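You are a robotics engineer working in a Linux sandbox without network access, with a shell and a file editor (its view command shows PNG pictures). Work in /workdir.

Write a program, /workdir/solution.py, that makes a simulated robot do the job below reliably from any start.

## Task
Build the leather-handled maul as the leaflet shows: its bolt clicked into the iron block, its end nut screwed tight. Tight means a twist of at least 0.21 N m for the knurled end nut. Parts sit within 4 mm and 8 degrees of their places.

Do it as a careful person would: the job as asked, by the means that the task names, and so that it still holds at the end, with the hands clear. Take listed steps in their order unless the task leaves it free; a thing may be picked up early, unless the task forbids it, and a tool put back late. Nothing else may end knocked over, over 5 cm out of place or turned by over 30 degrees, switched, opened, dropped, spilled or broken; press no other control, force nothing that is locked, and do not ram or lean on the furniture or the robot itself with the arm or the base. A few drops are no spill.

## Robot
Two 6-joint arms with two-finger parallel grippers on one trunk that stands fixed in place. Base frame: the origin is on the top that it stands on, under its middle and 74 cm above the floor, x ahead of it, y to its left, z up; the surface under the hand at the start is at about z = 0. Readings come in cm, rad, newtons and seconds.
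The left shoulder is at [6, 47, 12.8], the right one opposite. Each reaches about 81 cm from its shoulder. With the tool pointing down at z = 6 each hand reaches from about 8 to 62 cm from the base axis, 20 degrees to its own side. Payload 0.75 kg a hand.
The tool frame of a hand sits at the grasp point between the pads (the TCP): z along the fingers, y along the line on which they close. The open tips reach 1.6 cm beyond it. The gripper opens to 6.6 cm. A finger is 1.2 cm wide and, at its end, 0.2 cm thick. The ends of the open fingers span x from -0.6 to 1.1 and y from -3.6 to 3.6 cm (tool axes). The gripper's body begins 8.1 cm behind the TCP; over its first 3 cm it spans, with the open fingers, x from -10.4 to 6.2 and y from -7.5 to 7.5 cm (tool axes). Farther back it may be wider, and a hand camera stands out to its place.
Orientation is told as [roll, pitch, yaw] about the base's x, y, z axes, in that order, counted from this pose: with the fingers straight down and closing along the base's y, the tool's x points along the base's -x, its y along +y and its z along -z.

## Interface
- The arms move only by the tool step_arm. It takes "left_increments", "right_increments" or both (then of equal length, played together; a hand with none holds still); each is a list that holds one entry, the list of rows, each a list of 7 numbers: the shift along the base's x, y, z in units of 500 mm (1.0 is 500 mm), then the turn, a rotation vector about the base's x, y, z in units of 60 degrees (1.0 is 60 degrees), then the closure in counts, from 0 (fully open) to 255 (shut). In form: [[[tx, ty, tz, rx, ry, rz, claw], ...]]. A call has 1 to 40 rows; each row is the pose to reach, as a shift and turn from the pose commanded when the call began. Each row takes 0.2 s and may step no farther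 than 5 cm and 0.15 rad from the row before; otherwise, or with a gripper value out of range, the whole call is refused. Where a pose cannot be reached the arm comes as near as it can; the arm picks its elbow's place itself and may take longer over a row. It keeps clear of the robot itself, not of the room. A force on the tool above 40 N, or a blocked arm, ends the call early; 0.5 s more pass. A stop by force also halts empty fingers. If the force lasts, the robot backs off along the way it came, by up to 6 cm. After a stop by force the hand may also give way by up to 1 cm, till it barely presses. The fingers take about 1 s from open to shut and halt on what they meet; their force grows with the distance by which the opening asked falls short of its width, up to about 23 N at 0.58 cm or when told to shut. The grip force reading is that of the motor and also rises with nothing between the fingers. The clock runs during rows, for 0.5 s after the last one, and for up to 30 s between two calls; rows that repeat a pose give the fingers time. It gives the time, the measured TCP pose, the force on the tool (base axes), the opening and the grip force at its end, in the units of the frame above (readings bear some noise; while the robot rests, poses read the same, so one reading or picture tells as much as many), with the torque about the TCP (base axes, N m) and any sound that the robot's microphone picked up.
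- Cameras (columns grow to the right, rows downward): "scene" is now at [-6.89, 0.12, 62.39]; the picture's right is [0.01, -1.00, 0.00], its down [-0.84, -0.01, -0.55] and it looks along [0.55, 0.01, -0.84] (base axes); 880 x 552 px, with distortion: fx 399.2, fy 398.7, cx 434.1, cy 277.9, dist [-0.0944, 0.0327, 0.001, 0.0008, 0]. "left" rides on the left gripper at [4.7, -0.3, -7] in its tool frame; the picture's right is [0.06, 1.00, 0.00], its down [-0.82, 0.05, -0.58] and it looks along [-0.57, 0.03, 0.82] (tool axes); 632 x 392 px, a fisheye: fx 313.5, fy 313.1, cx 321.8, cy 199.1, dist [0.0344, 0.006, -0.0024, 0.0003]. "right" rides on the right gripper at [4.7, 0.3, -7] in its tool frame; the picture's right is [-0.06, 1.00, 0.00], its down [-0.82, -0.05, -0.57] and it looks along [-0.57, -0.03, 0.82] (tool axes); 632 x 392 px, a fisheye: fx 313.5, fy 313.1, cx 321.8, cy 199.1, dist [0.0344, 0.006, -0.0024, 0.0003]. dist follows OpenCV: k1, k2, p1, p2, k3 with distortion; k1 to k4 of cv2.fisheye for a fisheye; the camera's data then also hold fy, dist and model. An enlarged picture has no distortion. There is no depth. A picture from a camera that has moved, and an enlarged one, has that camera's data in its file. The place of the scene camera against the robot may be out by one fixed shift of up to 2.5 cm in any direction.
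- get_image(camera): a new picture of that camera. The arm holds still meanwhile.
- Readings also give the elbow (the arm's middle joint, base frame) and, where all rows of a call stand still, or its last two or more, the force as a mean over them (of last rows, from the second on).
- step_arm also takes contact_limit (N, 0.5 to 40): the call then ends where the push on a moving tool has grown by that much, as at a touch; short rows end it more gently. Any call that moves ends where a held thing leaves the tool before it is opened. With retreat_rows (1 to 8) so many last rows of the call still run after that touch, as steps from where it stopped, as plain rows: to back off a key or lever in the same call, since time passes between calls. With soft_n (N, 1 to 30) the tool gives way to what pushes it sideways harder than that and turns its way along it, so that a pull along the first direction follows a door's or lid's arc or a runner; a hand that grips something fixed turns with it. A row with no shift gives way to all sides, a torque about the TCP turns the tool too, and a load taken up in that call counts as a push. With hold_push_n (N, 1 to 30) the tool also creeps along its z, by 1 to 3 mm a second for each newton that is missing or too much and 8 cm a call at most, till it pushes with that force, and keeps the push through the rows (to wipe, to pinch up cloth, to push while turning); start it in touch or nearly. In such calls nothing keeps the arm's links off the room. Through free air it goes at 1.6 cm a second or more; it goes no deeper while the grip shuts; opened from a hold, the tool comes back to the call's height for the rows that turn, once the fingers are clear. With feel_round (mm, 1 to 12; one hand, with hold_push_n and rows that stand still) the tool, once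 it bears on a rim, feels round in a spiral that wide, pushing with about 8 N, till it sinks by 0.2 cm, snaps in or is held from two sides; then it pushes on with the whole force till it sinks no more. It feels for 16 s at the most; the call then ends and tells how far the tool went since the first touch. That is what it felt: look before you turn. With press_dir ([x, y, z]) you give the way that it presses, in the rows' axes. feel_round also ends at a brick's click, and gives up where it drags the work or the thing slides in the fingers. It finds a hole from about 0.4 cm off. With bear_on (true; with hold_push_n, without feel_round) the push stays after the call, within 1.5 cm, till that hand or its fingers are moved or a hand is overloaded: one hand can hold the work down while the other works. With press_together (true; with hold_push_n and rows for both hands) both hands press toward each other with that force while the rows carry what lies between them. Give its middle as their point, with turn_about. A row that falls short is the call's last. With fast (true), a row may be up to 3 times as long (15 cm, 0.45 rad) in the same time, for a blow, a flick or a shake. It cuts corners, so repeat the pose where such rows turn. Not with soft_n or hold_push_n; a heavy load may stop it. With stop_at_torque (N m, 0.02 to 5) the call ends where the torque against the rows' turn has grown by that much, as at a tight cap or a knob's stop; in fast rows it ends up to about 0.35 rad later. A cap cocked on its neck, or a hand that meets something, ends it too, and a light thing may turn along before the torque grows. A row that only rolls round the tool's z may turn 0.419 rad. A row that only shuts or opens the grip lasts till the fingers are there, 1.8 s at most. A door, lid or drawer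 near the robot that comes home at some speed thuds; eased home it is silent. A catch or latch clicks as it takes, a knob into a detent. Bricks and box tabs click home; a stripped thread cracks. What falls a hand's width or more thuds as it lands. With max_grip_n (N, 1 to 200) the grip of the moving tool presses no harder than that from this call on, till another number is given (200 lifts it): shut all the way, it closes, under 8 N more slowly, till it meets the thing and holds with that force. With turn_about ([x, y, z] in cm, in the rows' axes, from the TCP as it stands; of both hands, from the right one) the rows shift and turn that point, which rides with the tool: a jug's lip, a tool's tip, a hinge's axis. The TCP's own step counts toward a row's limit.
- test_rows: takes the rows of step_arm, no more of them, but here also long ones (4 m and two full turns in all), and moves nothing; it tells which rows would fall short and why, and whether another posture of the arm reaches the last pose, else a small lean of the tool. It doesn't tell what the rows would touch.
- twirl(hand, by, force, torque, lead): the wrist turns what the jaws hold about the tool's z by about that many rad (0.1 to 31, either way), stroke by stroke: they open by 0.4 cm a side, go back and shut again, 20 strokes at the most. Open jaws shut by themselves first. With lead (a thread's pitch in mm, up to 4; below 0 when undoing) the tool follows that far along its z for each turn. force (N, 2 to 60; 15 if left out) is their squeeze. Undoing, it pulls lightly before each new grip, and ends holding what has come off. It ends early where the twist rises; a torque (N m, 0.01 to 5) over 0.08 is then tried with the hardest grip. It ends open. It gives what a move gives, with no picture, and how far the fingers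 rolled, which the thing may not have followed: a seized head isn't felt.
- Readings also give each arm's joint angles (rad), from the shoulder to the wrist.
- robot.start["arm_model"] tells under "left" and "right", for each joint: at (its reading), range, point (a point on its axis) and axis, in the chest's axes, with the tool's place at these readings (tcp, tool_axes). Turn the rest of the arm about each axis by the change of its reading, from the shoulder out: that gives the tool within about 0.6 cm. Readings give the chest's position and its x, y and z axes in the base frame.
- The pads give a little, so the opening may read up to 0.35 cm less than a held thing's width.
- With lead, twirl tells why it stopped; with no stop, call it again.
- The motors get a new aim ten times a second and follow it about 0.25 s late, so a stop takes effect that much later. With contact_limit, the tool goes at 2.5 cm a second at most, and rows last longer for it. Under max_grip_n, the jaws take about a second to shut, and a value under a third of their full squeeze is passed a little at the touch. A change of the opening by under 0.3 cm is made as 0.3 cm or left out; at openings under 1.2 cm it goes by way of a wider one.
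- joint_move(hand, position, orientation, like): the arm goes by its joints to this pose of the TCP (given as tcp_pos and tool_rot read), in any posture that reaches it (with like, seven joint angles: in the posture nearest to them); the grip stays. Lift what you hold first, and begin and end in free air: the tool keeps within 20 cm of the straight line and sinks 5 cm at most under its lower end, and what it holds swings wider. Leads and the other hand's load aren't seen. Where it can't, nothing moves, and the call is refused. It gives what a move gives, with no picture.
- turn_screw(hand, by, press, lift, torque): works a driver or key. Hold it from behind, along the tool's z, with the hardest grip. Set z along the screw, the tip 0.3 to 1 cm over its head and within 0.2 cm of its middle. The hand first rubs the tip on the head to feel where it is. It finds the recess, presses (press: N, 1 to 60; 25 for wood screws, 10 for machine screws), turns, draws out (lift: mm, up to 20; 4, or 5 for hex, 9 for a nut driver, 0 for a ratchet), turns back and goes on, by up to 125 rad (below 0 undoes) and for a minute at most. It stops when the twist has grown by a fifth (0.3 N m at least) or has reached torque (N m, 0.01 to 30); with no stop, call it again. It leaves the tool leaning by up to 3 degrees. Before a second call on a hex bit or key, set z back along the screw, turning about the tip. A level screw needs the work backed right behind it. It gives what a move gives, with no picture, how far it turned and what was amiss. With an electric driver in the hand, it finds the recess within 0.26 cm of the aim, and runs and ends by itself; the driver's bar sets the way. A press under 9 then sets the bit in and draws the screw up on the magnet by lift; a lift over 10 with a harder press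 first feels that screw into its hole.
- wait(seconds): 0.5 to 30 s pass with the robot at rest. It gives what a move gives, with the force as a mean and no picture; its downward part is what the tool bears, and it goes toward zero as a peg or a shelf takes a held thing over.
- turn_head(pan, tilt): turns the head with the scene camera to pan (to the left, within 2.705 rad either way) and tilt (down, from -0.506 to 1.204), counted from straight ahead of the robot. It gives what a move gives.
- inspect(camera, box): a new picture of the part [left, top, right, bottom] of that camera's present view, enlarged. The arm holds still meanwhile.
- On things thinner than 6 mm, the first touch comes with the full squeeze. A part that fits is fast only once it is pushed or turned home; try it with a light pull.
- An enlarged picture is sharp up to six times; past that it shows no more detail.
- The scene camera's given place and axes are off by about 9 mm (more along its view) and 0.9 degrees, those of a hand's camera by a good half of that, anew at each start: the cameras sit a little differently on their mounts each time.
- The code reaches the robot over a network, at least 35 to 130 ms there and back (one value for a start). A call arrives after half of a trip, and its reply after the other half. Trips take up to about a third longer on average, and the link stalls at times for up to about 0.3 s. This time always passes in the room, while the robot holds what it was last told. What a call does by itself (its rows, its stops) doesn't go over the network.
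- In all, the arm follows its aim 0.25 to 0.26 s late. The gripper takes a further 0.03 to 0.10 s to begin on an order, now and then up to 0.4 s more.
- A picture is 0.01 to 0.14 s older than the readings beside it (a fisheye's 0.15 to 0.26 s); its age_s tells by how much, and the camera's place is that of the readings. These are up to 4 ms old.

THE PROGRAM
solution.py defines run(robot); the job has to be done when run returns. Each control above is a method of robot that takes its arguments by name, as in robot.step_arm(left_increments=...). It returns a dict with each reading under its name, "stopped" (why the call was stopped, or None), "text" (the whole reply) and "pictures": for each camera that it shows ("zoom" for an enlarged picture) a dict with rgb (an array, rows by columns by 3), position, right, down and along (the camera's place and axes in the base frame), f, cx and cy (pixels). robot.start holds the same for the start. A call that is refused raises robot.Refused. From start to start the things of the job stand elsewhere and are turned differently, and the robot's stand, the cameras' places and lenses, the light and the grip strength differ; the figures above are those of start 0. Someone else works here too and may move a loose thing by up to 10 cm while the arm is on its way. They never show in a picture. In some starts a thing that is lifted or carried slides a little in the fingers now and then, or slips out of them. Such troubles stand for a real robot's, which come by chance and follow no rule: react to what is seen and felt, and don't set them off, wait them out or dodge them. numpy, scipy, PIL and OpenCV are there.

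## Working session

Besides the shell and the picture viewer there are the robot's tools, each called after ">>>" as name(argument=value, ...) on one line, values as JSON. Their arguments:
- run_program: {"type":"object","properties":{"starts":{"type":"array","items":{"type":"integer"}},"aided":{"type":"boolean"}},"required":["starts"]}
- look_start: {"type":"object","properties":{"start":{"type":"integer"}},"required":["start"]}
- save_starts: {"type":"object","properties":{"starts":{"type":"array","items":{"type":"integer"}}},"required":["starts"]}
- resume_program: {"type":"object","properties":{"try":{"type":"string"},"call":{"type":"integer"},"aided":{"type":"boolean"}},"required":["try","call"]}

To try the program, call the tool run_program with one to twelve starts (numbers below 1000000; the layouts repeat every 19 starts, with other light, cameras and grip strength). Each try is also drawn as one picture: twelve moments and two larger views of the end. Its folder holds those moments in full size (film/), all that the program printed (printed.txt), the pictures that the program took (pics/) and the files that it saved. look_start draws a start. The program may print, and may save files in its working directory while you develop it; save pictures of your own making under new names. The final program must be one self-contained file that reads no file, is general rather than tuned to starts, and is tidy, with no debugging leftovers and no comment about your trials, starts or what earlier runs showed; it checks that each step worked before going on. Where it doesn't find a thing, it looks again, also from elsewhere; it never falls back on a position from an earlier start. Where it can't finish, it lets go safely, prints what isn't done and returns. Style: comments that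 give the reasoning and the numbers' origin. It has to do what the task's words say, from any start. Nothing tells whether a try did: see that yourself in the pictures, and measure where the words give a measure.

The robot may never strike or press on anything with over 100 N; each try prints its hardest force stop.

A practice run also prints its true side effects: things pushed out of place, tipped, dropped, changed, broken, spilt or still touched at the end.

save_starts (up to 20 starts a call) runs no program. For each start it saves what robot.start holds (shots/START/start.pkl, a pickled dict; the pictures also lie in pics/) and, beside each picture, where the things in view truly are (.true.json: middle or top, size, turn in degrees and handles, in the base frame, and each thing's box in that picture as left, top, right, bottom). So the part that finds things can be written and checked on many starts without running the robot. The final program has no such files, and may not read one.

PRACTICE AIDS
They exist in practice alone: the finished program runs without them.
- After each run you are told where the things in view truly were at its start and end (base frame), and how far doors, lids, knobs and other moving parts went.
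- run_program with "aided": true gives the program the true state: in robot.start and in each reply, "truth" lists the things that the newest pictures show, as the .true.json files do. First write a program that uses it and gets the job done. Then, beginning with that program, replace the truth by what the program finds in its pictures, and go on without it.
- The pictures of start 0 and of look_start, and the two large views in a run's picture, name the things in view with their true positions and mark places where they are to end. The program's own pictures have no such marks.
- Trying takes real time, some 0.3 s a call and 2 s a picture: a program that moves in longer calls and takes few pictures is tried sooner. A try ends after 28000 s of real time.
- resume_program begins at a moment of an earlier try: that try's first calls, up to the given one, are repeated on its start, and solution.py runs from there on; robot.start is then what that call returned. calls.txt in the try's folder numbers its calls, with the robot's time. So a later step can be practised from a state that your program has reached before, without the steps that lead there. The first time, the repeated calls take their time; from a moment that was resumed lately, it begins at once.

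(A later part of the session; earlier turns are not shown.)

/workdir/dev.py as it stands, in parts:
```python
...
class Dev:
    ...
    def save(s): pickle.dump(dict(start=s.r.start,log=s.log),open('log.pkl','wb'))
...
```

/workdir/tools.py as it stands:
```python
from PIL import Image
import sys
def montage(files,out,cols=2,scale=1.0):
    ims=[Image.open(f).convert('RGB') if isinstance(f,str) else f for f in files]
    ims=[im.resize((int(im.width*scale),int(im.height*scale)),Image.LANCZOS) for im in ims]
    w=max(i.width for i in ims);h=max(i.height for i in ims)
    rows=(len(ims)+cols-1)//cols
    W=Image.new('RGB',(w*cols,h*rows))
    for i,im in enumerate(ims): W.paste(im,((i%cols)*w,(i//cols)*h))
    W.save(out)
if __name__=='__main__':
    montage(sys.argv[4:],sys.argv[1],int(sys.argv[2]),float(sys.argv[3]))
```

View /workdir/tmp/a.png

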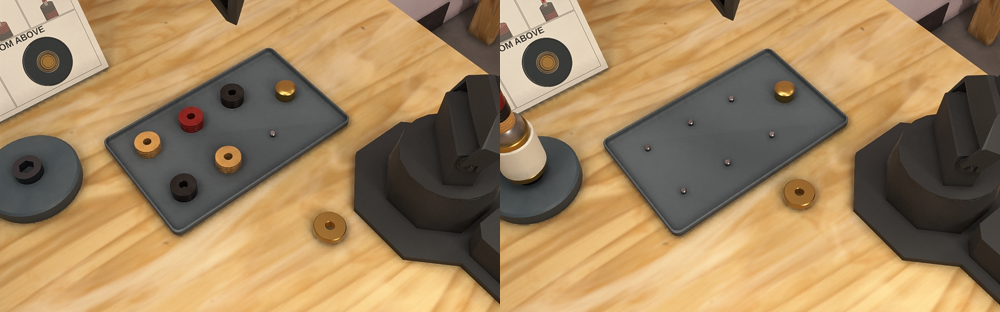

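>>> run_program(starts=[79,80,81,82,83,84,85,86,87,88,89,90])

```text
start 79: the program ran to its end; ended at 953 s after 498 calls; force stops 0; side effects: none; picture: runs/033_start79/film.png
truly, at the start (base frame, cm): iron block middle [25.8, 4.4, 1.8], turned 18.0 degrees; nylon maul head middle [25.1, 21.0, 3.2], turned -90.0 degrees; brass end plate middle [15.8, 35.5, 0.9], turned -90.0 degrees; brass end plate middle [15.8, 27.5, 0.9], turned -90.0 degrees; silver ferrule middle [15.8, 20.0, 1.2], turned -90.0 degrees; steel core weight middle [25.3, 28.0, 3.1], turned -90.0 degrees; tan leather grip ring middle [24.8, -11.5, 1.2], turned -90.0 degrees; black leather grip ring middle [16.3, -11.5, 1.2], turned -90.0 degrees; black leather grip ring middle [24.8, -25.5, 1.2], turned -90.0 degrees; red leather grip ring middle [24.8, -18.5, 1.2], turned -90.0 degrees; tan leather grip ring middle [16.3, -18.5, 1.2], turned -90.0 degrees; brass pommel middle [5.9, -26.4, 0.7], turned 68.0 degrees; long hex bolt middle [25.3, 35.5, 10.6], turned -90.0 degrees; knurled end nut middle [20.8, -32.0, 1.4], turned -90.0 degrees; leaflet middle [47.3, 14.1, 13.3], turned -83.0 degrees; head parts tray middle [20.3, 28.0, 0.9], turned -90.0 degrees
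truly, at the end (base frame, cm): iron block middle [18.0, 0.5, 1.8], turned 20.0 degrees; nylon maul head middle [18.0, 0.6, 7.3], turned -118.0 degrees; brass end plate middle [18.0, 0.6, 10.5], turned 110.0 degrees; brass end plate middle [18.0, 0.5, 4.1], turned 150.0 degrees; silver ferrule middle [18.0, 0.5, 11.7], turned -108.0 degrees; steel core weight middle [18.0, 0.6, 7.2], turned -38.0 degrees; tan leather grip ring middle [18.0, 0.6, 19.7], turned -82.0 degrees; black leather grip ring middle [18.0, 0.6, 18.1], turned -93.0 degrees; black leather grip ring middle [18.0, 0.6, 14.9], turned -146.0 degrees; red leather grip ring middle [18.1, 0.5, 16.5], turned -74.0 degrees; tan leather grip ring middle [18.0, 0.6, 13.3], turned -87.0 degrees; brass pommel middle [18.0, 0.6, 21.1], turned 107.0 degrees; long hex bolt middle [18.0, 0.5, 12.4], turned -100.0 degrees; knurled end nut middle [18.0, 0.5, 22.7], turned -125.0 degrees; head parts tray middle [20.3, 28.0, 0.9], turned -90.0 degrees; grip parts tray middle [20.3, -21.5, 0.7], turned -90.0 degrees
Trouble: the right hand does not find the block.
The maul is built, and its nut has taken 0.34 N m.

start 80: the program ran to its end; ended at 1004 s after 321 calls; force stops 1, the hardest at 40 N; side effects: none; picture: runs/033_start80/film.png
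truly, at the start (base frame, cm): iron block middle [24.2, -8.3, 1.8], turned -89.0 degrees; nylon maul head middle [30.1, 11.0, 3.2], turned -90.0 degrees; brass end plate middle [20.8, 25.5, 0.9], turned -90.0 degrees; brass end plate middle [20.8, 17.5, 0.9], turned -90.0 degrees; silver ferrule middle [20.8, 10.0, 1.2], turned -90.0 degrees; steel core weight middle [30.3, 18.0, 3.1], turned -90.0 degrees; tan leather grip ring middle [29.8, -21.5, 1.2], turned -90.0 degrees; black leather grip ring middle [21.3, -21.5, 1.2], turned -90.0 degrees; black leather grip ring middle [29.8, -35.5, 1.2], turned -90.0 degrees; red leather grip ring middle [29.8, -28.5, 1.2], turned -90.0 degrees; tan leather grip ring middle [21.3, -28.5, 1.2], turned -90.0 degrees; brass pommel middle [21.3, -36.0, 1.1], turned -90.0 degrees; long hex bolt middle [30.3, 25.5, 10.6], turned -90.0 degrees; knurled end nut middle [25.8, -42.0, 1.4], turned -90.0 degrees; leaflet middle [53.6, 5.0, 13.3], turned -92.0 degrees; head parts tray middle [25.3, 18.0, 0.9], turned -90.0 degrees
truly, at the end (base frame, cm): iron block middle [29.5, -6.7, 1.8], turned -89.0 degrees; nylon maul head middle [30.1, 11.0, 3.2], turned -90.0 degrees; brass end plate middle [20.8, 25.5, 0.9], turned -90.0 degrees; brass end plate middle [20.8, 17.5, 0.9], turned -90.0 degrees; silver ferrule middle [20.8, 10.0, 1.2], turned -90.0 degrees; steel core weight middle [30.3, 18.0, 3.1], turned -90.0 degrees; tan leather grip ring middle [29.8, -21.5, 1.2], turned -90.0 degrees; black leather grip ring middle [21.3, -21.5, 1.2], turned -90.0 degrees; black leather grip ring middle [29.8, -35.5, 1.2], turned -90.0 degrees; red leather grip ring middle [29.8, -28.5, 1.2], turned -90.0 degrees; tan leather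 grip ring middle [21.3, -28.5, 1.2], turned -90.0 degrees; brass pommel middle [21.3, -36.0, 1.1], turned -90.0 degrees; long hex bolt middle [29.5, -6.7, 12.4], turned -29.0 degrees; knurled end nut middle [25.8, -42.0, 1.4], turned -90.0 degrees; grip parts tray middle [25.3, -31.5, 0.7], turned -90.0 degrees; head parts tray middle [25.3, 18.0, 0.9], turned -90.0 degrees
Trouble: stopped in row 21 (left hand): the force on the tool passed its limit at 40 N (the readings are from after the stop); the commanded pose is now the measured one.
Trouble: the end plate is not where it was.
Trouble: the end plate is not where it seemed to be.
Trouble: the end plate is not where it seemed to be.
Trouble: the end plate is not where it was.
Trouble: the end plate is not where it was.
Trouble: the end plate is not where it was.
Trouble: the end plate is not where it was.
Trouble: the end plate is not where it was.
Not done. Still to be fitted: end plate, core weight, nylon head, end plate, ferrule, tan ring, black ring, red ring, black ring, tan ring, pommel, end nut.

start 81: the program ran to its end; ended at 908 s after 520 calls; force stops 0; side effects: none; picture: runs/033_start81/film.png
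truly, at the start (base frame, cm): iron block middle [31.7, -7.0, 1.8], turned 103.0 degrees; nylon maul head middle [30.1, 11.0, 3.2], turned -90.0 degrees; brass end plate middle [20.8, 25.5, 0.9], turned -90.0 degrees; brass end plate middle [20.8, 17.5, 0.9], turned -90.0 degrees; silver ferrule middle [20.8, 10.0, 1.2], turned -90.0 degrees; steel core weight middle [30.3, 18.0, 3.1], turned -90.0 degrees; tan leather grip ring middle [29.2, -21.4, 1.2], turned -93.0 degrees; black leather grip ring middle [20.8, -20.9, 1.2], turned -93.0 degrees; black leather grip ring middle [28.4, -35.4, 1.2], turned -93.0 degrees; red leather grip ring middle [28.8, -28.4, 1.2], turned -93.0 degrees; tan leather grip ring middle [20.3, -27.9, 1.2], turned -93.0 degrees; brass pommel middle [19.9, -35.4, 1.1], turned -93.0 degrees; long hex bolt middle [30.3, 25.5, 10.6], turned -90.0 degrees; knurled end nut middle [24.0, -41.7, 1.4], turned -93.0 degrees; leaflet middle [51.9, 2.8, 13.3], turned -90.0 degrees; head parts tray middle [25.3, 18.0, 0.9], turned -90.0 degrees
truly, at the end (base frame, cm): iron block middle [31.7, -7.0, 1.8], turned 103.0 degrees; nylon maul head middle [31.6, -7.0, 7.3], turned -103.0 degrees; brass end plate middle [31.7, -7.0, 4.1], turned -24.0 degrees; brass end plate middle [31.7, -7.0, 10.5], turned -100.0 degrees; silver ferrule middle [31.6, -7.0, 11.7], turned -101.0 degrees; steel core weight middle [31.7, -7.0, 7.2], turned -49.0 degrees; tan leather grip ring middle [31.7, -7.0, 13.3], turned -53.0 degrees; black leather grip ring middle [31.7, -6.9, 18.1], turned -68.0 degrees; black leather grip ring middle [31.6, -6.9, 14.9], turned 148.0 degrees; red leather grip ring middle [31.7, -7.0, 16.5], turned -61.0 degrees; tan leather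 grip ring middle [31.8, -7.0, 19.7], turned -64.0 degrees; brass pommel middle [31.8, -7.0, 21.1], turned -8.0 degrees; long hex bolt middle [31.7, -7.0, 12.4], turned -77.0 degrees; knurled end nut middle [31.7, -7.0, 22.7], turned -139.0 degrees; grip parts tray middle [24.2, -31.2, 0.7], turned -93.0 degrees; head parts tray middle [25.3, 18.0, 0.9], turned -90.0 degrees
The maul is built, and its nut has taken 0.40 N m.

start 82: the program ran to its end; ended at 913 s after 551 calls; force stops 0; side effects: none; picture: runs/033_start82/film.png
truly, at the start (base frame, cm): iron block middle [32.3, -10.6, 1.8], turned 8.0 degrees; nylon maul head middle [30.1, 6.0, 3.2], turned -90.0 degrees; brass end plate middle [20.8, 20.5, 0.9], turned -90.0 degrees; brass end plate middle [20.8, 12.5, 0.9], turned -90.0 degrees; silver ferrule middle [20.8, 5.0, 1.2], turned -90.0 degrees; steel core weight middle [30.3, 13.0, 3.1], turned -90.0 degrees; tan leather grip ring middle [29.8, -26.5, 1.2], turned -90.0 degrees; black leather grip ring middle [21.3, -26.5, 1.2], turned -90.0 degrees; black leather grip ring middle [29.8, -40.5, 1.2], turned -90.0 degrees; red leather grip ring middle [29.8, -33.5, 1.2], turned -90.0 degrees; tan leather grip ring middle [21.3, -33.5, 1.2], turned -90.0 degrees; brass pommel middle [21.3, -41.0, 1.1], turned -90.0 degrees; long hex bolt middle [30.3, 20.5, 10.6], turned -90.0 degrees; knurled end nut middle [25.8, -47.0, 1.4], turned -90.0 degrees; head parts tray middle [25.3, 13.0, 0.9], turned -90.0 degrees; grip parts tray middle [25.3, -36.5, 0.7], turned -90.0 degrees
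truly, at the end (base frame, cm): iron block middle [32.3, -10.5, 1.8], turned 7.0 degrees; nylon maul head middle [32.3, -10.6, 7.3], turned -95.0 degrees; brass end plate middle [32.3, -10.5, 4.1], turned -97.0 degrees; brass end plate middle [32.3, -10.6, 10.6], turned -94.0 degrees; silver ferrule middle [32.3, -10.6, 11.7], turned -89.0 degrees; steel core weight middle [32.3, -10.5, 7.2], turned -53.0 degrees; tan leather grip ring middle [32.3, -10.6, 13.3], turned -57.0 degrees; black leather grip ring middle [32.3, -10.6, 18.1], turned -74.0 degrees; black leather grip ring middle [32.3, -10.5, 14.9], turned -160.0 degrees; red leather grip ring middle [32.4, -10.5, 16.5], turned -59.0 degrees; tan leather grip ring middle [32.3, -10.5, 19.7], turned -26.0 degrees; brass pommel middle [32.3, -10.5, 21.1], turned 114.0 degrees; long hex bolt middle [32.3, -10.5, 12.4], turned -113.0 degrees; knurled end nut middle [32.3, -10.5, 22.7], turned -109.0 degrees; grip parts tray middle [25.3, -36.5, 0.7], turned -90.0 degrees; head parts tray middle [25.3, 13.0, 0.9], turned -90.0 degrees
The maul is built, and its nut has taken 0.37 N m.

start 83: the program ran to its end; ended at 916 s after 503 calls; force stops 0; side effects: none; picture: runs/033_start83/film.png
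truly, at the start (base frame, cm): iron block middle [28.5, -6.5, 1.8], turned 156.0 degrees; nylon maul head middle [30.1, 11.0, 3.2], turned -90.0 degrees; brass end plate middle [20.8, 25.5, 0.9], turned -90.0 degrees; brass end plate middle [20.8, 17.5, 0.9], turned -90.0 degrees; silver ferrule middle [20.8, 10.0, 1.2], turned -90.0 degrees; steel core weight middle [30.3, 18.0, 3.1], turned -90.0 degrees; tan leather grip ring middle [30.0, -21.6, 1.2], turned -91.0 degrees; black leather grip ring middle [21.5, -21.4, 1.2], turned -91.0 degrees; black leather grip ring middle [29.7, -35.6, 1.2], turned -91.0 degrees; red leather grip ring middle [29.8, -28.6, 1.2], turned -91.0 degrees; tan leather grip ring middle [21.4, -28.4, 1.2], turned -91.0 degrees; brass pommel middle [21.2, -35.9, 1.1], turned -91.0 degrees; long hex bolt middle [30.3, 25.5, 10.6], turned -90.0 degrees; knurled end nut middle [25.6, -42.0, 1.4], turned -91.0 degrees; head parts tray middle [25.3, 18.0, 0.9], turned -90.0 degrees; leaflet middle [52.2, -6.2, 13.3], turned -88.0 degrees
truly, at the end (base frame, cm): iron block middle [20.5, -6.0, 1.8], turned 155.0 degrees; nylon maul head middle [20.6, -6.1, 7.3], turned -112.0 degrees; brass end plate middle [20.5, -6.1, 4.1], turned -29.0 degrees; brass end plate middle [20.5, -6.1, 10.5], turned -109.0 degrees; silver ferrule middle [20.5, -6.1, 11.7], turned -110.0 degrees; steel core weight middle [20.6, -6.0, 7.2], turned -60.0 degrees; tan leather grip ring middle [20.6, -6.0, 19.7], turned -71.0 degrees; black leather grip ring middle [20.6, -6.0, 18.1], turned -84.0 degrees; black leather grip ring middle [20.5, -6.0, 14.9], turned -138.0 degrees; red leather grip ring middle [20.5, -6.1, 16.5], turned -133.0 degrees; tan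 leather grip ring middle [20.5, -6.0, 13.3], turned -54.0 degrees; brass pommel middle [20.5, -6.0, 21.1], turned 146.0 degrees; long hex bolt middle [20.5, -6.0, 12.4], turned -145.0 degrees; knurled end nut middle [20.5, -6.0, 22.7], turned -107.0 degrees; grip parts tray middle [25.3, -31.5, 0.7], turned -91.0 degrees; head parts tray middle [25.3, 18.0, 0.9], turned -90.0 degrees
Trouble: the left hand does not find the block.
The maul is built, and its nut has taken 0.41 N m.

start 84: the program ran to its end; ended at 881 s after 469 calls; force stops 0; side effects: none; picture: runs/033_start84/film.png
truly, at the start (base frame, cm): iron block middle [28.2, 0.8, 1.8], turned 102.0 degrees; nylon maul head middle [25.1, 16.0, 3.2], turned -90.0 degrees; brass end plate middle [15.8, 30.5, 0.9], turned -90.0 degrees; brass end plate middle [15.8, 22.5, 0.9], turned -90.0 degrees; silver ferrule middle [15.8, 15.0, 1.2], turned -90.0 degrees; steel core weight middle [25.3, 23.0, 3.1], turned -90.0 degrees; tan leather grip ring middle [24.8, -16.5, 1.2], turned -90.0 degrees; black leather grip ring middle [16.3, -16.5, 1.2], turned -90.0 degrees; black leather grip ring middle [24.8, -30.5, 1.2], turned -90.0 degrees; red leather grip ring middle [24.8, -23.5, 1.2], turned -90.0 degrees; tan leather grip ring middle [16.3, -23.5, 1.2], turned -90.0 degrees; brass pommel middle [-0.3, -29.8, 0.7], turned -127.0 degrees; long hex bolt middle [25.3, 30.5, 10.6], turned -90.0 degrees; knurled end nut middle [20.8, -37.0, 1.4], turned -90.0 degrees; leaflet middle [50.0, -14.1, 13.3], turned -91.0 degrees; head parts tray middle [20.3, 23.0, 0.9], turned -90.0 degrees
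truly, at the end (base frame, cm): iron block middle [28.2, 0.9, 1.8], turned 101.0 degrees; nylon maul head middle [28.3, 0.8, 7.3], turned -102.0 degrees; brass end plate middle [28.3, 0.8, 10.5], turned -173.0 degrees; brass end plate middle [28.2, 0.9, 4.1], turned -24.0 degrees; silver ferrule middle [28.2, 0.8, 11.7], turned -94.0 degrees; steel core weight middle [28.3, 0.8, 7.2], turned -51.0 degrees; tan leather grip ring middle [28.2, 0.8, 19.7], turned -85.0 degrees; black leather grip ring middle [28.2, 0.8, 18.1], turned -99.0 degrees; black leather grip ring middle [28.3, 0.9, 14.9], turned 12.0 degrees; red leather grip ring middle [28.2, 0.8, 16.5], turned -76.0 degrees; tan leather grip ring middle [28.2, 0.9, 13.3], turned -73.0 degrees; brass pommel middle [28.3, 0.9, 21.1], turned -94.0 degrees; long hex bolt middle [28.2, 0.9, 12.4], turned -139.0 degrees; knurled end nut middle [28.2, 0.9, 22.7], turned -138.0 degrees; grip parts tray middle [20.3, -26.5, 0.7], turned -90.0 degrees; head parts tray middle [20.3, 23.0, 0.9], turned -90.0 degrees
The maul is built, and its nut has taken 0.43 N m.

start 85: the program ran to its end; ended at 388 s after 193 calls; force stops 8, the hardest at 61 N; side effects: maul head tray is still touched; maul bolt is still touched; picture: runs/033_start85/film.png
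truly, at the start (base frame, cm): iron block middle [33.2, 7.1, 1.8], turned -2.0 degrees; nylon maul head middle [30.8, 21.0, 3.2], turned -90.0 degrees; brass end plate middle [21.4, 35.5, 0.9], turned -90.0 degrees; brass end plate middle [21.5, 27.5, 0.9], turned -90.0 degrees; silver ferrule middle [21.5, 20.0, 1.2], turned -90.0 degrees; steel core weight middle [31.0, 28.0, 3.1], turned -90.0 degrees; tan leather grip ring middle [31.5, -12.7, 1.2], turned -95.0 degrees; black leather grip ring middle [23.0, -12.1, 1.2], turned -95.0 degrees; black leather grip ring middle [30.4, -26.7, 1.2], turned -95.0 degrees; red leather grip ring middle [30.9, -19.7, 1.2], turned -95.0 degrees; tan leather grip ring middle [22.4, -19.0, 1.2], turned -95.0 degrees; brass pommel middle [21.8, -26.5, 1.1], turned -95.0 degrees; long hex bolt middle [30.9, 35.5, 10.6], turned -90.0 degrees; knurled end nut middle [25.9, -32.9, 1.4], turned -95.0 degrees; leaflet middle [52.3, 2.8, 13.3], turned -93.0 degrees; head parts tray middle [26.0, 28.0, 0.9], turned -90.0 degrees
truly, at the end (base frame, cm): iron block middle [33.2, 7.1, 1.8], turned -2.0 degrees; nylon maul head middle [30.9, 21.0, 3.2], turned -90.0 degrees; brass end plate middle [21.5, 35.4, 0.9], turned -90.0 degrees; brass end plate middle [21.6, 27.4, 0.9], turned -90.0 degrees; silver ferrule middle [21.6, 19.9, 1.2], turned -90.0 degrees; steel core weight middle [31.1, 28.0, 3.1], turned -90.0 degrees; tan leather grip ring middle [31.5, -12.7, 1.2], turned -95.0 degrees; black leather grip ring middle [23.0, -12.1, 1.2], turned -95.0 degrees; black leather grip ring middle [30.4, -26.7, 1.2], turned -95.0 degrees; red leather grip ring middle [30.9, -19.7, 1.2], turned -95.0 degrees; tan leather grip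 ring middle [22.4, -19.0, 1.2], turned -95.0 degrees; brass pommel middle [21.8, -26.5, 1.1], turned -95.0 degrees; long hex bolt middle [32.5, 29.8, 6.4], turned -110.0 degrees; knurled end nut middle [25.9, -32.9, 1.4], turned -95.0 degrees; head parts tray middle [26.1, 27.9, 0.9], turned -90.0 degrees; grip parts tray middle [26.2, -22.3, 0.7], turned -95.0 degrees
Trouble: the left arm does not reach the bolt.
Trouble: the left arm does not reach the bolt.
Trouble: the left arm does not reach the bolt.
Trouble: the left arm does not reach the bolt.
Trouble: the left arm does not reach the bolt.
Trouble: the left arm does not reach the bolt.
Trouble: the left arm does not reach the bolt.
Trouble: the left arm does not reach the bolt.
Trouble: stopped in row 12 (left hand): the force on the tool passed its limit at 45 N (the readings are from after the stop); the commanded pose is now the measured one.
Trouble: stopped in row 10 (left hand): the force on the tool passed its limit at 55 N (the readings are from after the stop); the commanded pose is now the measured one.
Trouble: stopped in row 10 (left hand): the force on the tool passed its limit at 61 N (the readings are from after the stop); the commanded pose is now the measured one.
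Trouble: stopped in row 11 (left hand): the force on the tool passed its limit at 54 N (the readings are from after the stop); the commanded pose is now the measured one.
Trouble: stopped in row 10 (left hand): the force on the tool passed its limit at 51 N (the readings are from after the stop); the commanded pose is now the measured one.
Trouble: stopped in row 10 (left hand): the force on the tool passed its limit at 58 N (the readings are from after the stop); the commanded pose is now the measured one.
Trouble: stopped in row 10 (left hand): the force on the tool passed its limit at 46 N (the readings are from after the stop); the commanded pose is now the measured one.
Trouble: stopped in row 11 (left hand): the force on the tool passed its limit at 51 N (the readings are from after the stop); the commanded pose is now the measured one.
Not done. Still to be fitted: bolt, end plate, core weight, nylon head, end plate, ferrule, tan ring, black ring, red ring, black ring, tan ring, pommel, end nut.

start 86: the program ran to its end; ended at 905 s after 481 calls; force stops 0; side effects: none; picture: runs/033_start86/film.png
truly, at the start (base frame, cm): iron block middle [36.0, 1.4, 1.8], turned -89.0 degrees; nylon maul head middle [40.4, 16.1, 3.2], turned -90.0 degrees; brass end plate middle [31.2, 30.6, 0.9], turned -90.0 degrees; brass end plate middle [31.1, 22.6, 0.9], turned -90.0 degrees; silver ferrule middle [31.1, 15.1, 1.2], turned -90.0 degrees; steel core weight middle [40.6, 23.1, 3.1], turned -90.0 degrees; tan leather grip ring middle [39.7, -17.4, 1.2], turned -94.0 degrees; black leather grip ring middle [31.2, -16.8, 1.2], turned -94.0 degrees; black leather grip ring middle [38.7, -31.4, 1.2], turned -94.0 degrees; red leather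 grip ring middle [39.2, -24.4, 1.2], turned -94.0 degrees; tan leather grip ring middle [30.7, -23.8, 1.2], turned -94.0 degrees; brass pommel middle [30.2, -31.3, 1.1], turned -94.0 degrees; long hex bolt middle [40.7, 30.6, 10.6], turned -90.0 degrees; knurled end nut middle [34.3, -37.6, 1.4], turned -94.0 degrees; head parts tray middle [35.6, 23.1, 0.9], turned -90.0 degrees; grip parts tray middle [34.5, -27.1, 0.7], turned -94.0 degrees
truly, at the end (base frame, cm): iron block middle [36.0, 1.4, 1.8], turned -90.0 degrees; nylon maul head middle [36.0, 1.3, 7.3], turned -49.0 degrees; brass end plate middle [36.0, 1.4, 4.1], turned -56.0 degrees; brass end plate middle [36.0, 1.4, 10.5], turned -44.0 degrees; silver ferrule middle [36.0, 1.4, 11.7], turned -110.0 degrees; steel core weight middle [36.0, 1.3, 7.2], turned -56.0 degrees; tan leather grip ring middle [36.0, 1.4, 13.3], turned -53.0 degrees; black leather grip ring middle [35.9, 1.4, 18.1], turned -67.0 degrees; black leather grip ring middle [36.0, 1.4, 14.9], turned -4.0 degrees; red leather grip ring middle [36.0, 1.4, 16.5], turned -144.0 degrees; tan leather grip ring middle [36.0, 1.4, 19.7], turned -86.0 degrees; brass pommel middle [36.0, 1.4, 21.1], turned -78.0 degrees; long hex bolt middle [36.0, 1.4, 12.4], turned -30.0 degrees; knurled end nut middle [36.0, 1.4, 22.7], turned -71.0 degrees; grip parts tray middle [34.5, -27.1, 0.7], turned -94.0 degrees; head parts tray middle [35.7, 23.1, 0.9], turned -90.0 degrees
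The maul is built, and its nut has taken 0.46 N m.

start 87: the program ran to its end; ended at 1634 s after 624 calls; force stops 0; side effects: none; picture: runs/033_start87/film.png
truly, at the start (base frame, cm): iron block middle [33.3, -6.0, 1.8], turned 142.0 degrees; nylon maul head middle [35.1, 11.0, 3.2], turned -90.0 degrees; brass end plate middle [25.8, 25.5, 0.9], turned -90.0 degrees; brass end plate middle [25.8, 17.5, 0.9], turned -90.0 degrees; silver ferrule middle [25.8, 10.0, 1.2], turned -90.0 degrees; steel core weight middle [35.3, 18.0, 3.1], turned -90.0 degrees; tan leather grip ring middle [34.8, -21.5, 1.2], turned -90.0 degrees; black leather grip ring middle [26.3, -21.5, 1.2], turned -90.0 degrees; black leather grip ring middle [34.8, -35.5, 1.2], turned -90.0 degrees; red leather grip ring middle [34.8, -28.5, 1.2], turned -90.0 degrees; tan leather grip ring middle [26.3, -28.5, 1.2], turned -90.0 degrees; brass pommel middle [12.6, -34.1, 0.7], turned 35.0 degrees; long hex bolt middle [35.3, 25.5, 10.6], turned -90.0 degrees; knurled end nut middle [30.8, -42.0, 1.4], turned -90.0 degrees; head parts tray middle [30.3, 18.0, 0.9], turned -90.0 degrees; grip parts tray middle [30.3, -31.5, 0.7], turned -90.0 degrees
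truly, at the end (base frame, cm): iron block middle [33.3, -6.0, 1.8], turned 142.0 degrees; nylon maul head middle [33.3, -6.0, 7.3], turned -105.0 degrees; brass end plate middle [33.3, -6.0, 4.1], turned -47.0 degrees; brass end plate middle [33.3, -5.9, 10.6], turned -96.0 degrees; silver ferrule middle [33.3, -6.0, 11.8], turned -95.0 degrees; steel core weight middle [33.3, -6.0, 7.2], turned -42.0 degrees; tan leather grip ring middle [33.2, -6.0, 13.3], turned -43.0 degrees; black leather grip ring middle [33.2, -6.0, 18.1], turned -67.0 degrees; black leather grip ring middle [33.3, -5.9, 14.9], turned -140.0 degrees; red leather grip ring middle [33.3, -6.0, 16.5], turned -130.0 degrees; tan leather grip ring middle [33.2, -6.0, 19.7], turned -56.0 degrees; brass pommel middle [15.5, -42.3, 0.7], turned 32.0 degrees; long hex bolt middle [33.3, -6.0, 12.4], turned -98.0 degrees; knurled end nut middle [30.8, -42.0, 1.4], turned -90.0 degrees; grip parts tray middle [30.3, -31.5, 0.7], turned -90.0 degrees; head parts tray middle [30.3, 18.0, 0.9], turned -90.0 degrees
Trouble: no pommel can be reached.
Trouble: the pommel is not where it was.
Trouble: the pommel is not where it seemed to be.
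Trouble: the pommel is not where it was.
Trouble: the pommel is not where it was.
Trouble: the pommel is not where it was.
Trouble: the pommel is not where it seemed to be.
Trouble: the pommel is not where it was.
Not done. Still to be fitted: pommel, end nut.

start 88: the program ran to its end; ended at 908 s after 516 calls; force stops 0; side effects: none; picture: runs/033_start88/film.png
truly, at the start (base frame, cm): iron block middle [26.7, -7.2, 1.8], turned -81.0 degrees; nylon maul head middle [30.1, 11.0, 3.2], turned -90.0 degrees; brass end plate middle [20.8, 25.5, 0.9], turned -90.0 degrees; brass end plate middle [20.8, 17.5, 0.9], turned -90.0 degrees; silver ferrule middle [20.8, 10.0, 1.2], turned -90.0 degrees; steel core weight middle [30.3, 18.0, 3.1], turned -90.0 degrees; tan leather grip ring middle [30.4, -22.9, 1.2], turned -95.0 degrees; black leather grip ring middle [21.9, -22.1, 1.2], turned -95.0 degrees; black leather grip ring middle [29.1, -36.8, 1.2], turned -95.0 degrees; red leather grip ring middle [29.8, -29.9, 1.2], turned -95.0 degrees; tan leather grip ring middle [21.3, -29.1, 1.2], turned -95.0 degrees; brass pommel middle [20.6, -36.6, 1.1], turned -95.0 degrees; long hex bolt middle [30.3, 25.5, 10.6], turned -90.0 degrees; knurled end nut middle [24.5, -42.9, 1.4], turned -95.0 degrees; leaflet middle [50.3, -14.2, 13.3], turned -91.0 degrees; head parts tray middle [25.3, 18.0, 0.9], turned -90.0 degrees
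truly, at the end (base frame, cm): iron block middle [26.8, -7.1, 1.8], turned -82.0 degrees; nylon maul head middle [26.7, -7.1, 7.3], turned -107.0 degrees; brass end plate middle [26.8, -7.1, 4.1], turned -28.0 degrees; brass end plate middle [26.8, -7.1, 10.5], turned -93.0 degrees; silver ferrule middle [26.7, -7.2, 11.7], turned -104.0 degrees; steel core weight middle [26.7, -7.1, 7.2], turned -58.0 degrees; tan leather grip ring middle [26.8, -7.2, 13.3], turned -54.0 degrees; black leather grip ring middle [26.8, -7.1, 18.1], turned -168.0 degrees; black leather grip ring middle [26.8, -7.1, 14.9], turned 11.0 degrees; red leather grip ring middle [26.8, -7.1, 16.5], turned -140.0 degrees; tan leather grip ring middle [26.8, -7.1, 19.7], turned -23.0 degrees; brass pommel middle [26.7, -7.1, 21.1], turned 12.0 degrees; long hex bolt middle [26.8, -7.1, 12.4], turned -82.0 degrees; knurled end nut middle [26.8, -7.1, 22.7], turned 92.0 degrees; grip parts tray middle [25.0, -32.5, 0.7], turned -95.0 degrees; head parts tray middle [25.3, 17.9, 0.9], turned -90.0 degrees
The maul is built, and its nut has taken 0.37 N m.

start 89: the program ran to its end; ended at 1026 s after 533 calls; force stops 0; side effects: none; picture: runs/033_start89/film.png
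truly, at the start (base frame, cm): iron block middle [27.9, -6.2, 1.8], turned -65.0 degrees; nylon maul head middle [30.1, 11.0, 3.2], turned -90.0 degrees; brass end plate middle [20.8, 25.5, 0.9], turned -90.0 degrees; brass end plate middle [20.8, 17.5, 0.9], turned -90.0 degrees; silver ferrule middle [20.8, 10.0, 1.2], turned -90.0 degrees; steel core weight middle [30.3, 18.0, 3.1], turned -90.0 degrees; tan leather grip ring middle [29.8, -21.5, 1.2], turned -90.0 degrees; black leather grip ring middle [21.3, -21.5, 1.2], turned -90.0 degrees; black leather grip ring middle [29.8, -35.5, 1.2], turned -90.0 degrees; red leather grip ring middle [29.8, -28.5, 1.2], turned -90.0 degrees; tan leather grip ring middle [21.3, -28.5, 1.2], turned -90.0 degrees; brass pommel middle [21.3, -36.0, 1.1], turned -90.0 degrees; long hex bolt middle [30.3, 25.5, 10.6], turned -90.0 degrees; knurled end nut middle [25.8, -42.0, 1.4], turned -90.0 degrees; head parts tray middle [25.3, 18.0, 0.9], turned -90.0 degrees; leaflet middle [52.1, -9.7, 13.3], turned -96.0 degrees
truly, at the end (base frame, cm): iron block middle [27.8, -6.2, 1.8], turned -65.0 degrees; nylon maul head middle [27.9, -6.1, 7.3], turned -111.0 degrees; brass end plate middle [27.9, -6.2, 4.1], turned -23.0 degrees; brass end plate middle [27.9, -6.2, 10.5], turned -102.0 degrees; silver ferrule middle [27.9, -6.3, 11.7], turned -109.0 degrees; steel core weight middle [27.8, -6.2, 7.2], turned -52.0 degrees; tan leather grip ring middle [27.9, -6.2, 13.3], turned -41.0 degrees; black leather grip ring middle [27.8, -6.2, 18.1], turned -66.0 degrees; black leather grip ring middle [27.8, -6.2, 14.9], turned -142.0 degrees; red leather grip ring middle [27.9, -6.2, 16.5], turned -48.0 degrees; tan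 leather grip ring middle [27.8, -6.2, 19.7], turned -50.0 degrees; brass pommel middle [27.8, -6.2, 21.1], turned 141.0 degrees; long hex bolt middle [27.8, -6.2, 12.4], turned -125.0 degrees; knurled end nut middle [27.8, -6.2, 22.7], turned -102.0 degrees; grip parts tray middle [25.2, -31.5, 0.7], turned -90.0 degrees; head parts tray middle [25.3, 18.0, 0.9], turned -90.0 degrees
Trouble: the end nut slipped out of the fingers.
The maul is built, and its nut has taken 0.46 N m.

start 90: the program ran to its end; ended at 1008 s after 598 calls; force stops 0; side effects: none; picture: runs/033_start90/film.png
truly, at the start (base frame, cm): iron block middle [32.3, -5.0, 1.8], turned 160.0 degrees; nylon maul head middle [30.9, 10.3, 3.2], turned -90.0 degrees; brass end plate middle [21.5, 24.8, 0.9], turned -90.0 degrees; brass end plate middle [21.5, 16.8, 0.9], turned -90.0 degrees; silver ferrule middle [21.6, 9.3, 1.2], turned -90.0 degrees; steel core weight middle [31.0, 17.3, 3.1], turned -90.0 degrees; tan leather grip ring middle [29.2, -22.2, 1.2], turned -91.0 degrees; black leather grip ring middle [20.7, -22.1, 1.2], turned -91.0 degrees; black leather grip ring middle [28.9, -36.2, 1.2], turned -91.0 degrees; red leather grip ring middle [29.1, -29.2, 1.2], turned -91.0 degrees; tan leather grip ring middle [20.6, -29.1, 1.2], turned -91.0 degrees; brass pommel middle [20.4, -36.6, 1.1], turned -91.0 degrees; long hex bolt middle [31.0, 24.8, 10.6], turned -90.0 degrees; knurled end nut middle [24.8, -42.6, 1.4], turned -91.0 degrees; leaflet middle [53.0, -12.0, 13.3], turned -89.0 degrees; head parts tray middle [26.0, 17.3, 0.9], turned -90.0 degrees
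truly, at the end (base frame, cm): iron block middle [32.4, -5.0, 1.8], turned 158.0 degrees; nylon maul head middle [32.5, -5.1, 7.3], turned -105.0 degrees; brass end plate middle [32.4, -5.1, 4.1], turned -102.0 degrees; brass end plate middle [32.4, -5.1, 10.5], turned -99.0 degrees; silver ferrule middle [32.4, -5.0, 11.7], turned -99.0 degrees; steel core weight middle [32.4, -5.1, 7.2], turned -52.0 degrees; tan leather grip ring middle [32.4, -5.0, 19.7], turned -91.0 degrees; black leather grip ring middle [32.4, -5.0, 18.1], turned -104.0 degrees; black leather grip ring middle [32.4, -5.0, 14.9], turned -152.0 degrees; red leather grip ring middle [32.4, -5.1, 16.5], turned -87.0 degrees; tan leather grip ring middle [32.4, -5.0, 13.3], turned 4.0 degrees; brass pommel middle [32.4, -5.0, 21.1], turned 0.0 degrees; long hex bolt middle [32.4, -5.0, 12.4], turned -82.0 degrees; knurled end nut middle [32.4, -5.0, 22.7], turned -112.0 degrees; grip parts tray middle [24.5, -32.1, 0.7], turned -91.0 degrees; head parts tray middle [26.1, 17.3, 0.9], turned -90.0 degrees
Trouble: the end plate slipped out of the fingers.
The maul is built, and its nut has taken 0.37 N m.
```

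```bash
cd /workdir
sed -n 26,100p runs/033_start80/calls.txt | awk '{printf "%s:%s:%s ", $1,$2,substr($4,1,4)}'; echo; ls runs/033_start80/pics | grep png | sed -n 14,50p | tr '\n' ' '
```

```text
26:31.3:insp 27:38.1:step 28:38.2:insp 29:41.9:step 30:42.0:insp 31:44.6:step 32:44.7:insp 33:47.5:step 34:47.7:insp 35:51.7:step 36:51.8:insp 37:56.3:step 38:59.3:step 39:59.4:insp 40:63.6:step 41:63.7:insp 42:66.4:step 43:66.5:insp 44:71.5:step 45:71.6:insp 46:76.8:step 47:76.9:insp 48:80.7:step 49:86.0:step 50:87.0:step 51:88.8:step 52:89.7:join 53:94.1:step 54:97.4:step 55:99.1:turn 56:99.2:insp 57:102.3:turn 58:102.4:insp 59:105.8:turn 60:105.8:insp 61:109.5:turn 62:109.6:insp 63:113.6:turn 64:113.7:insp 65:116.8:turn 66:117.0:insp 67:119.9:turn 68:120.0:insp 69:122.8:turn 70:123.0:insp 71:126.4:turn 72:126.5:insp 73:130.3:turn 74:130.4:insp 75:134.8:step 76:134.9:insp 77:139.3:step 78:139.4:insp 79:143.6:step 80:147.4:step 81:147.5:insp 82:172.6:step 83:172.7:insp 84:190.5:step 85:193.8:step 86:199.8:step 87:199.9:insp 88:201.9:step 89:202.0:insp 90:204.1:step 91:205.5:step 92:208.5:step 93:208.6:insp 94:217.0:step 95:217.1:insp 96:218.0:insp 97:219.8:step 98:219.9:insp 99:220.2:insp 100:221.6:step 
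033_zoom.png 035_zoom.png 038_zoom.png 040_zoom.png 043_zoom.png 047_zoom.png 049_zoom.png 052_zoom.png 055_zoom.png 058_zoom.png 069_zoom.png 072_zoom.png 075_zoom.png 077_zoom.png 080_zoom.png 082_zoom.png 085_zoom.png 087_zoom.png 090_zoom.png 092_zoom.png 095_zoom.png 097_zoom.png 101_zoom.png 104_zoom.png 109_zoom.png 112_zoom.png 116_zoom.png 119_zoom.png 120_zoom.png 122_zoom.png 123_zoom.png 125_zoom.png 126_zoom.png 128_zoom.png 129_zoom.png 131_zoom.png 132_zoom.png 
```

View /workdir/runs/033_start80/film.png

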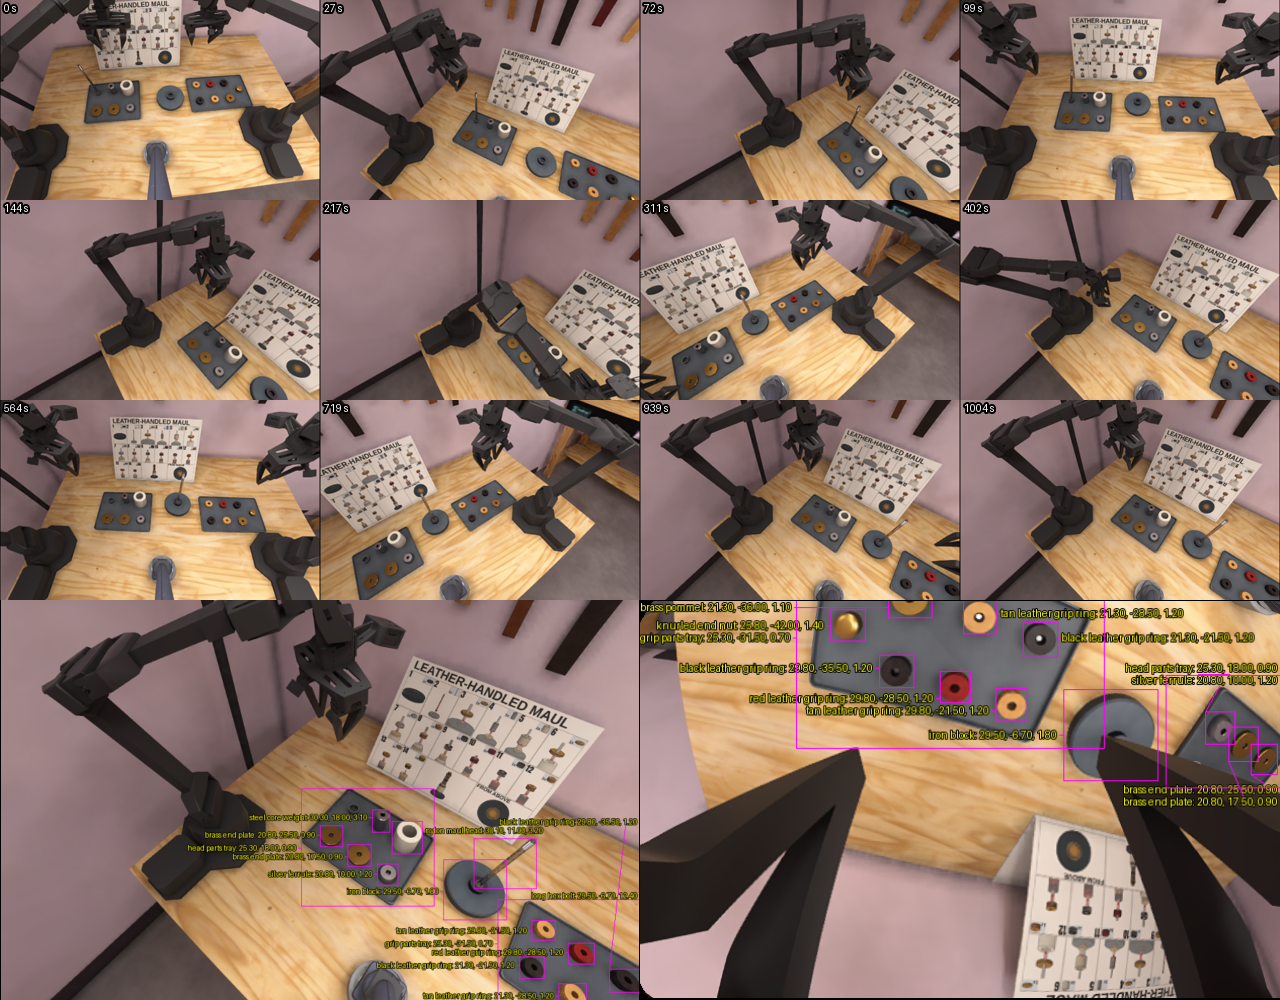

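```bash
cd /workdir; python3 - <<'EOF'
import glob,json,os
import numpy as np
from PIL import Image, ImageDraw
def heads(run):
    out=[]
    for f in sorted(glob.glob('/workdir/runs/%s/pics/*_zoom.png'%run)):
        im=Image.open(f)
        if im.size[0]>=870 and im.size[1]<600 and im.size[0]/im.size[1]>1.5: out.append(f)
    return out
o=heads('033_start87'); print([os.path.basename(f)[:3] for f in o])
al=sorted(glob.glob('/workdir/runs/033_start87/pics/*_zoom.png'))
i=al.index(o[10]); print([os.path.basename(f)[:3] for f in al[i-3:i+30]])
W=Image.new('RGB',(1200,250+300))
for k,f in enumerate([o[3],o[11],o[-7]]): W.paste(Image.open(f).resize((400,250)),(400*k,0)); ImageDraw.Draw(W).text((400*k+3,3),os.path.basename(f),fill='red')
rest=[f for f in al[i:] if f not in o]
for k,f in enumerate(rest[2:6]): W.paste(Image.open(f).resize((300,300)),(300*k,250)); ImageDraw.Draw(W).text((300*k+3,253),os.path.basename(f),fill='red')
W.save('/workdir/tmp/a.png')
EOF
```

```text
['010', '012', '014', '017', '019', '021', '024', '026', '028', '031', '426', '428', '431', '433', '435', '437', '440', '442', '444', '446', '470', '473', '475', '487', '489', '491', '494', '496', '498', '500', '502', '505', '507', '531', '534', '536', '538', '540', '542', '544', '547', '549', '551', '575', '578', '580', '582', '584', '586', '588', '591', '593', '595', '619', '621', '623', '625', '628', '630', '632', '634', '636', '638', '650', '652', '654', '656', '658', '660', '662', '665', '667', '669']
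['415', '416', '420', '426', '428', '431', '433', '435', '437', '440', '442', '444', '446', '449', '451', '454', '457', '463', '470', '473', '475', '477', '479', '481', '487', '489', '491', '494', '496', '498', '500', '502', '505']
```

View /workdir/tmp/a.png

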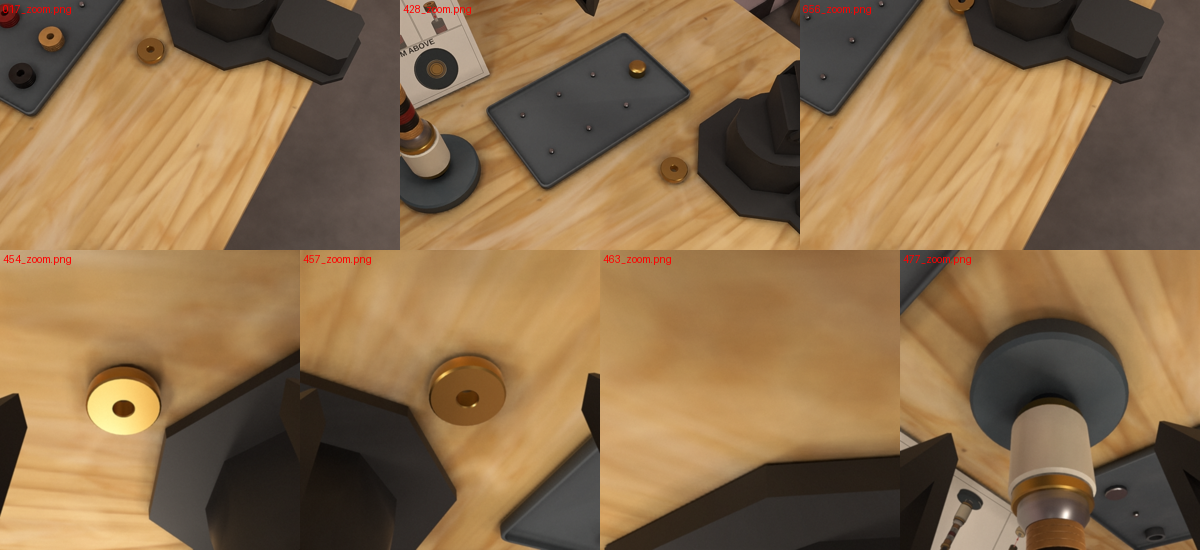

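```bash
cd /workdir; cat t_plan.py; sed -n '/def load_job/,/^def /p' lib.py | head -30
```

```text
from lib import *
import lib
names = {'iron': BLOCK, 'nylon': NYLON, 'plate': PLATE, 'ferrule': FERRULE, 'core': CORE, 'tan ': TAN, 'black': BLACK, 'red ': RED, 'pommel': POMMEL, 'bolt': BOLT, 'nut': NUT}
OUT=[]
def _note(*a):
    if a[0] in('TROUBLE','steep'): OUT.append(' '.join(map(str,a)))
    if a[0]=='took': OUT.append('%s:%d'%(a[1][:3],round(a[2][1])) if round(a[2][1])<45 else a[1][:3])
    if a[0]=='plan' and a[3]>2.5: OUT.append('(%s c%.1f h%d)'%(a[1][0],a[3],a[4]))
    if a[0]=='lowered' and a[1]>.3: OUT.append('drop%.1f'%a[1])
lib.note=_note; lib.truth=lambda *a: []
def world(s):
    r=Fake(); r.start=pickle.load(open(f'shots/{s}/start.pkl','rb')); job=Job(r); r.last=r.start
    T=json.load(open(f'shots/{s}/pics/000_scene.true.json'))['things']
    things=[Thing(k,frame([*t['centre'][:2],t['foot_top_z'][0]],rotation(np.radians(t['yaw'])*UP))) for t in T for n,k in names.items() if n in t['name']]
    def survey():
        for a in job.arms.values(): job.park(a)
        if job.maul is None: job.maul=Maul(next(t for t in things if t.kind is BLOCK).pose); job.room.things=[job.maul]+[t for t in things if t.kind is not BLOCK]; [job.room.widen(t) for t in things]
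    job.survey=survey; job.rows=0
    for a in job.arms.values():
        def follow(path,*x,a=a,opening=None,push=(0,0,0),**k):
            a.joints=path[-1]
            if opening: a.opening=opening
            if push[2]<-15: a.heard.append('snap')
            job.rows+=1
            return {'stopped':None}
        def grip(o,a=a): a.opening=o or 2*(job.to_do+[NUT])[0].radius
        a.follow=follow; a.grip=grip; a.anchored=a.mounted=True; a.find_mount=lambda p:None
    def see(arm,th,reach,landmark=False):
        v=View(r.start['pictures']['left']); return v
    job.see=see; job.find_in_hand=lambda *a:None; job.seated=lambda *a:True
    job.sight=lambda arm,held,fixed,level,reach: np.linalg.inv(job.axis[arm.side]@frame(level*UP))@arm.pose@job.in_hand
    job.find_nut=lambda arm,reach: setattr(job,'gap',max(0,job.gap-.2)); job.felt_twist=lambda arm:.3 if job.gap<.01 and job.gap0 else 0; job.gap0=True
    return job
if __name__=='__main__':
  for s in map(int,sys.argv[1:]):
    job=world(s); t=time.time(); OUT.clear()
    try: job.build()
    except Trouble as e: OUT.append('FAILED')
    print(s,' '.join(OUT),'%.0fs'%(time.time()-t),flush=True)
def load_job(f):
    class U(pickle.Unpickler):
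        def persistent_load(s, i):
            if i == 'robot': return None
            if i[:4] == 'cls:': return globals()[i[4:]]
            return next(v for v in globals().values() if isinstance(v, Kind) and v.name == i[5:])
    return U(io.BytesIO(zlib.decompress(base64.b64decode(open(f).read())))).load()
def note(*a): pass
```

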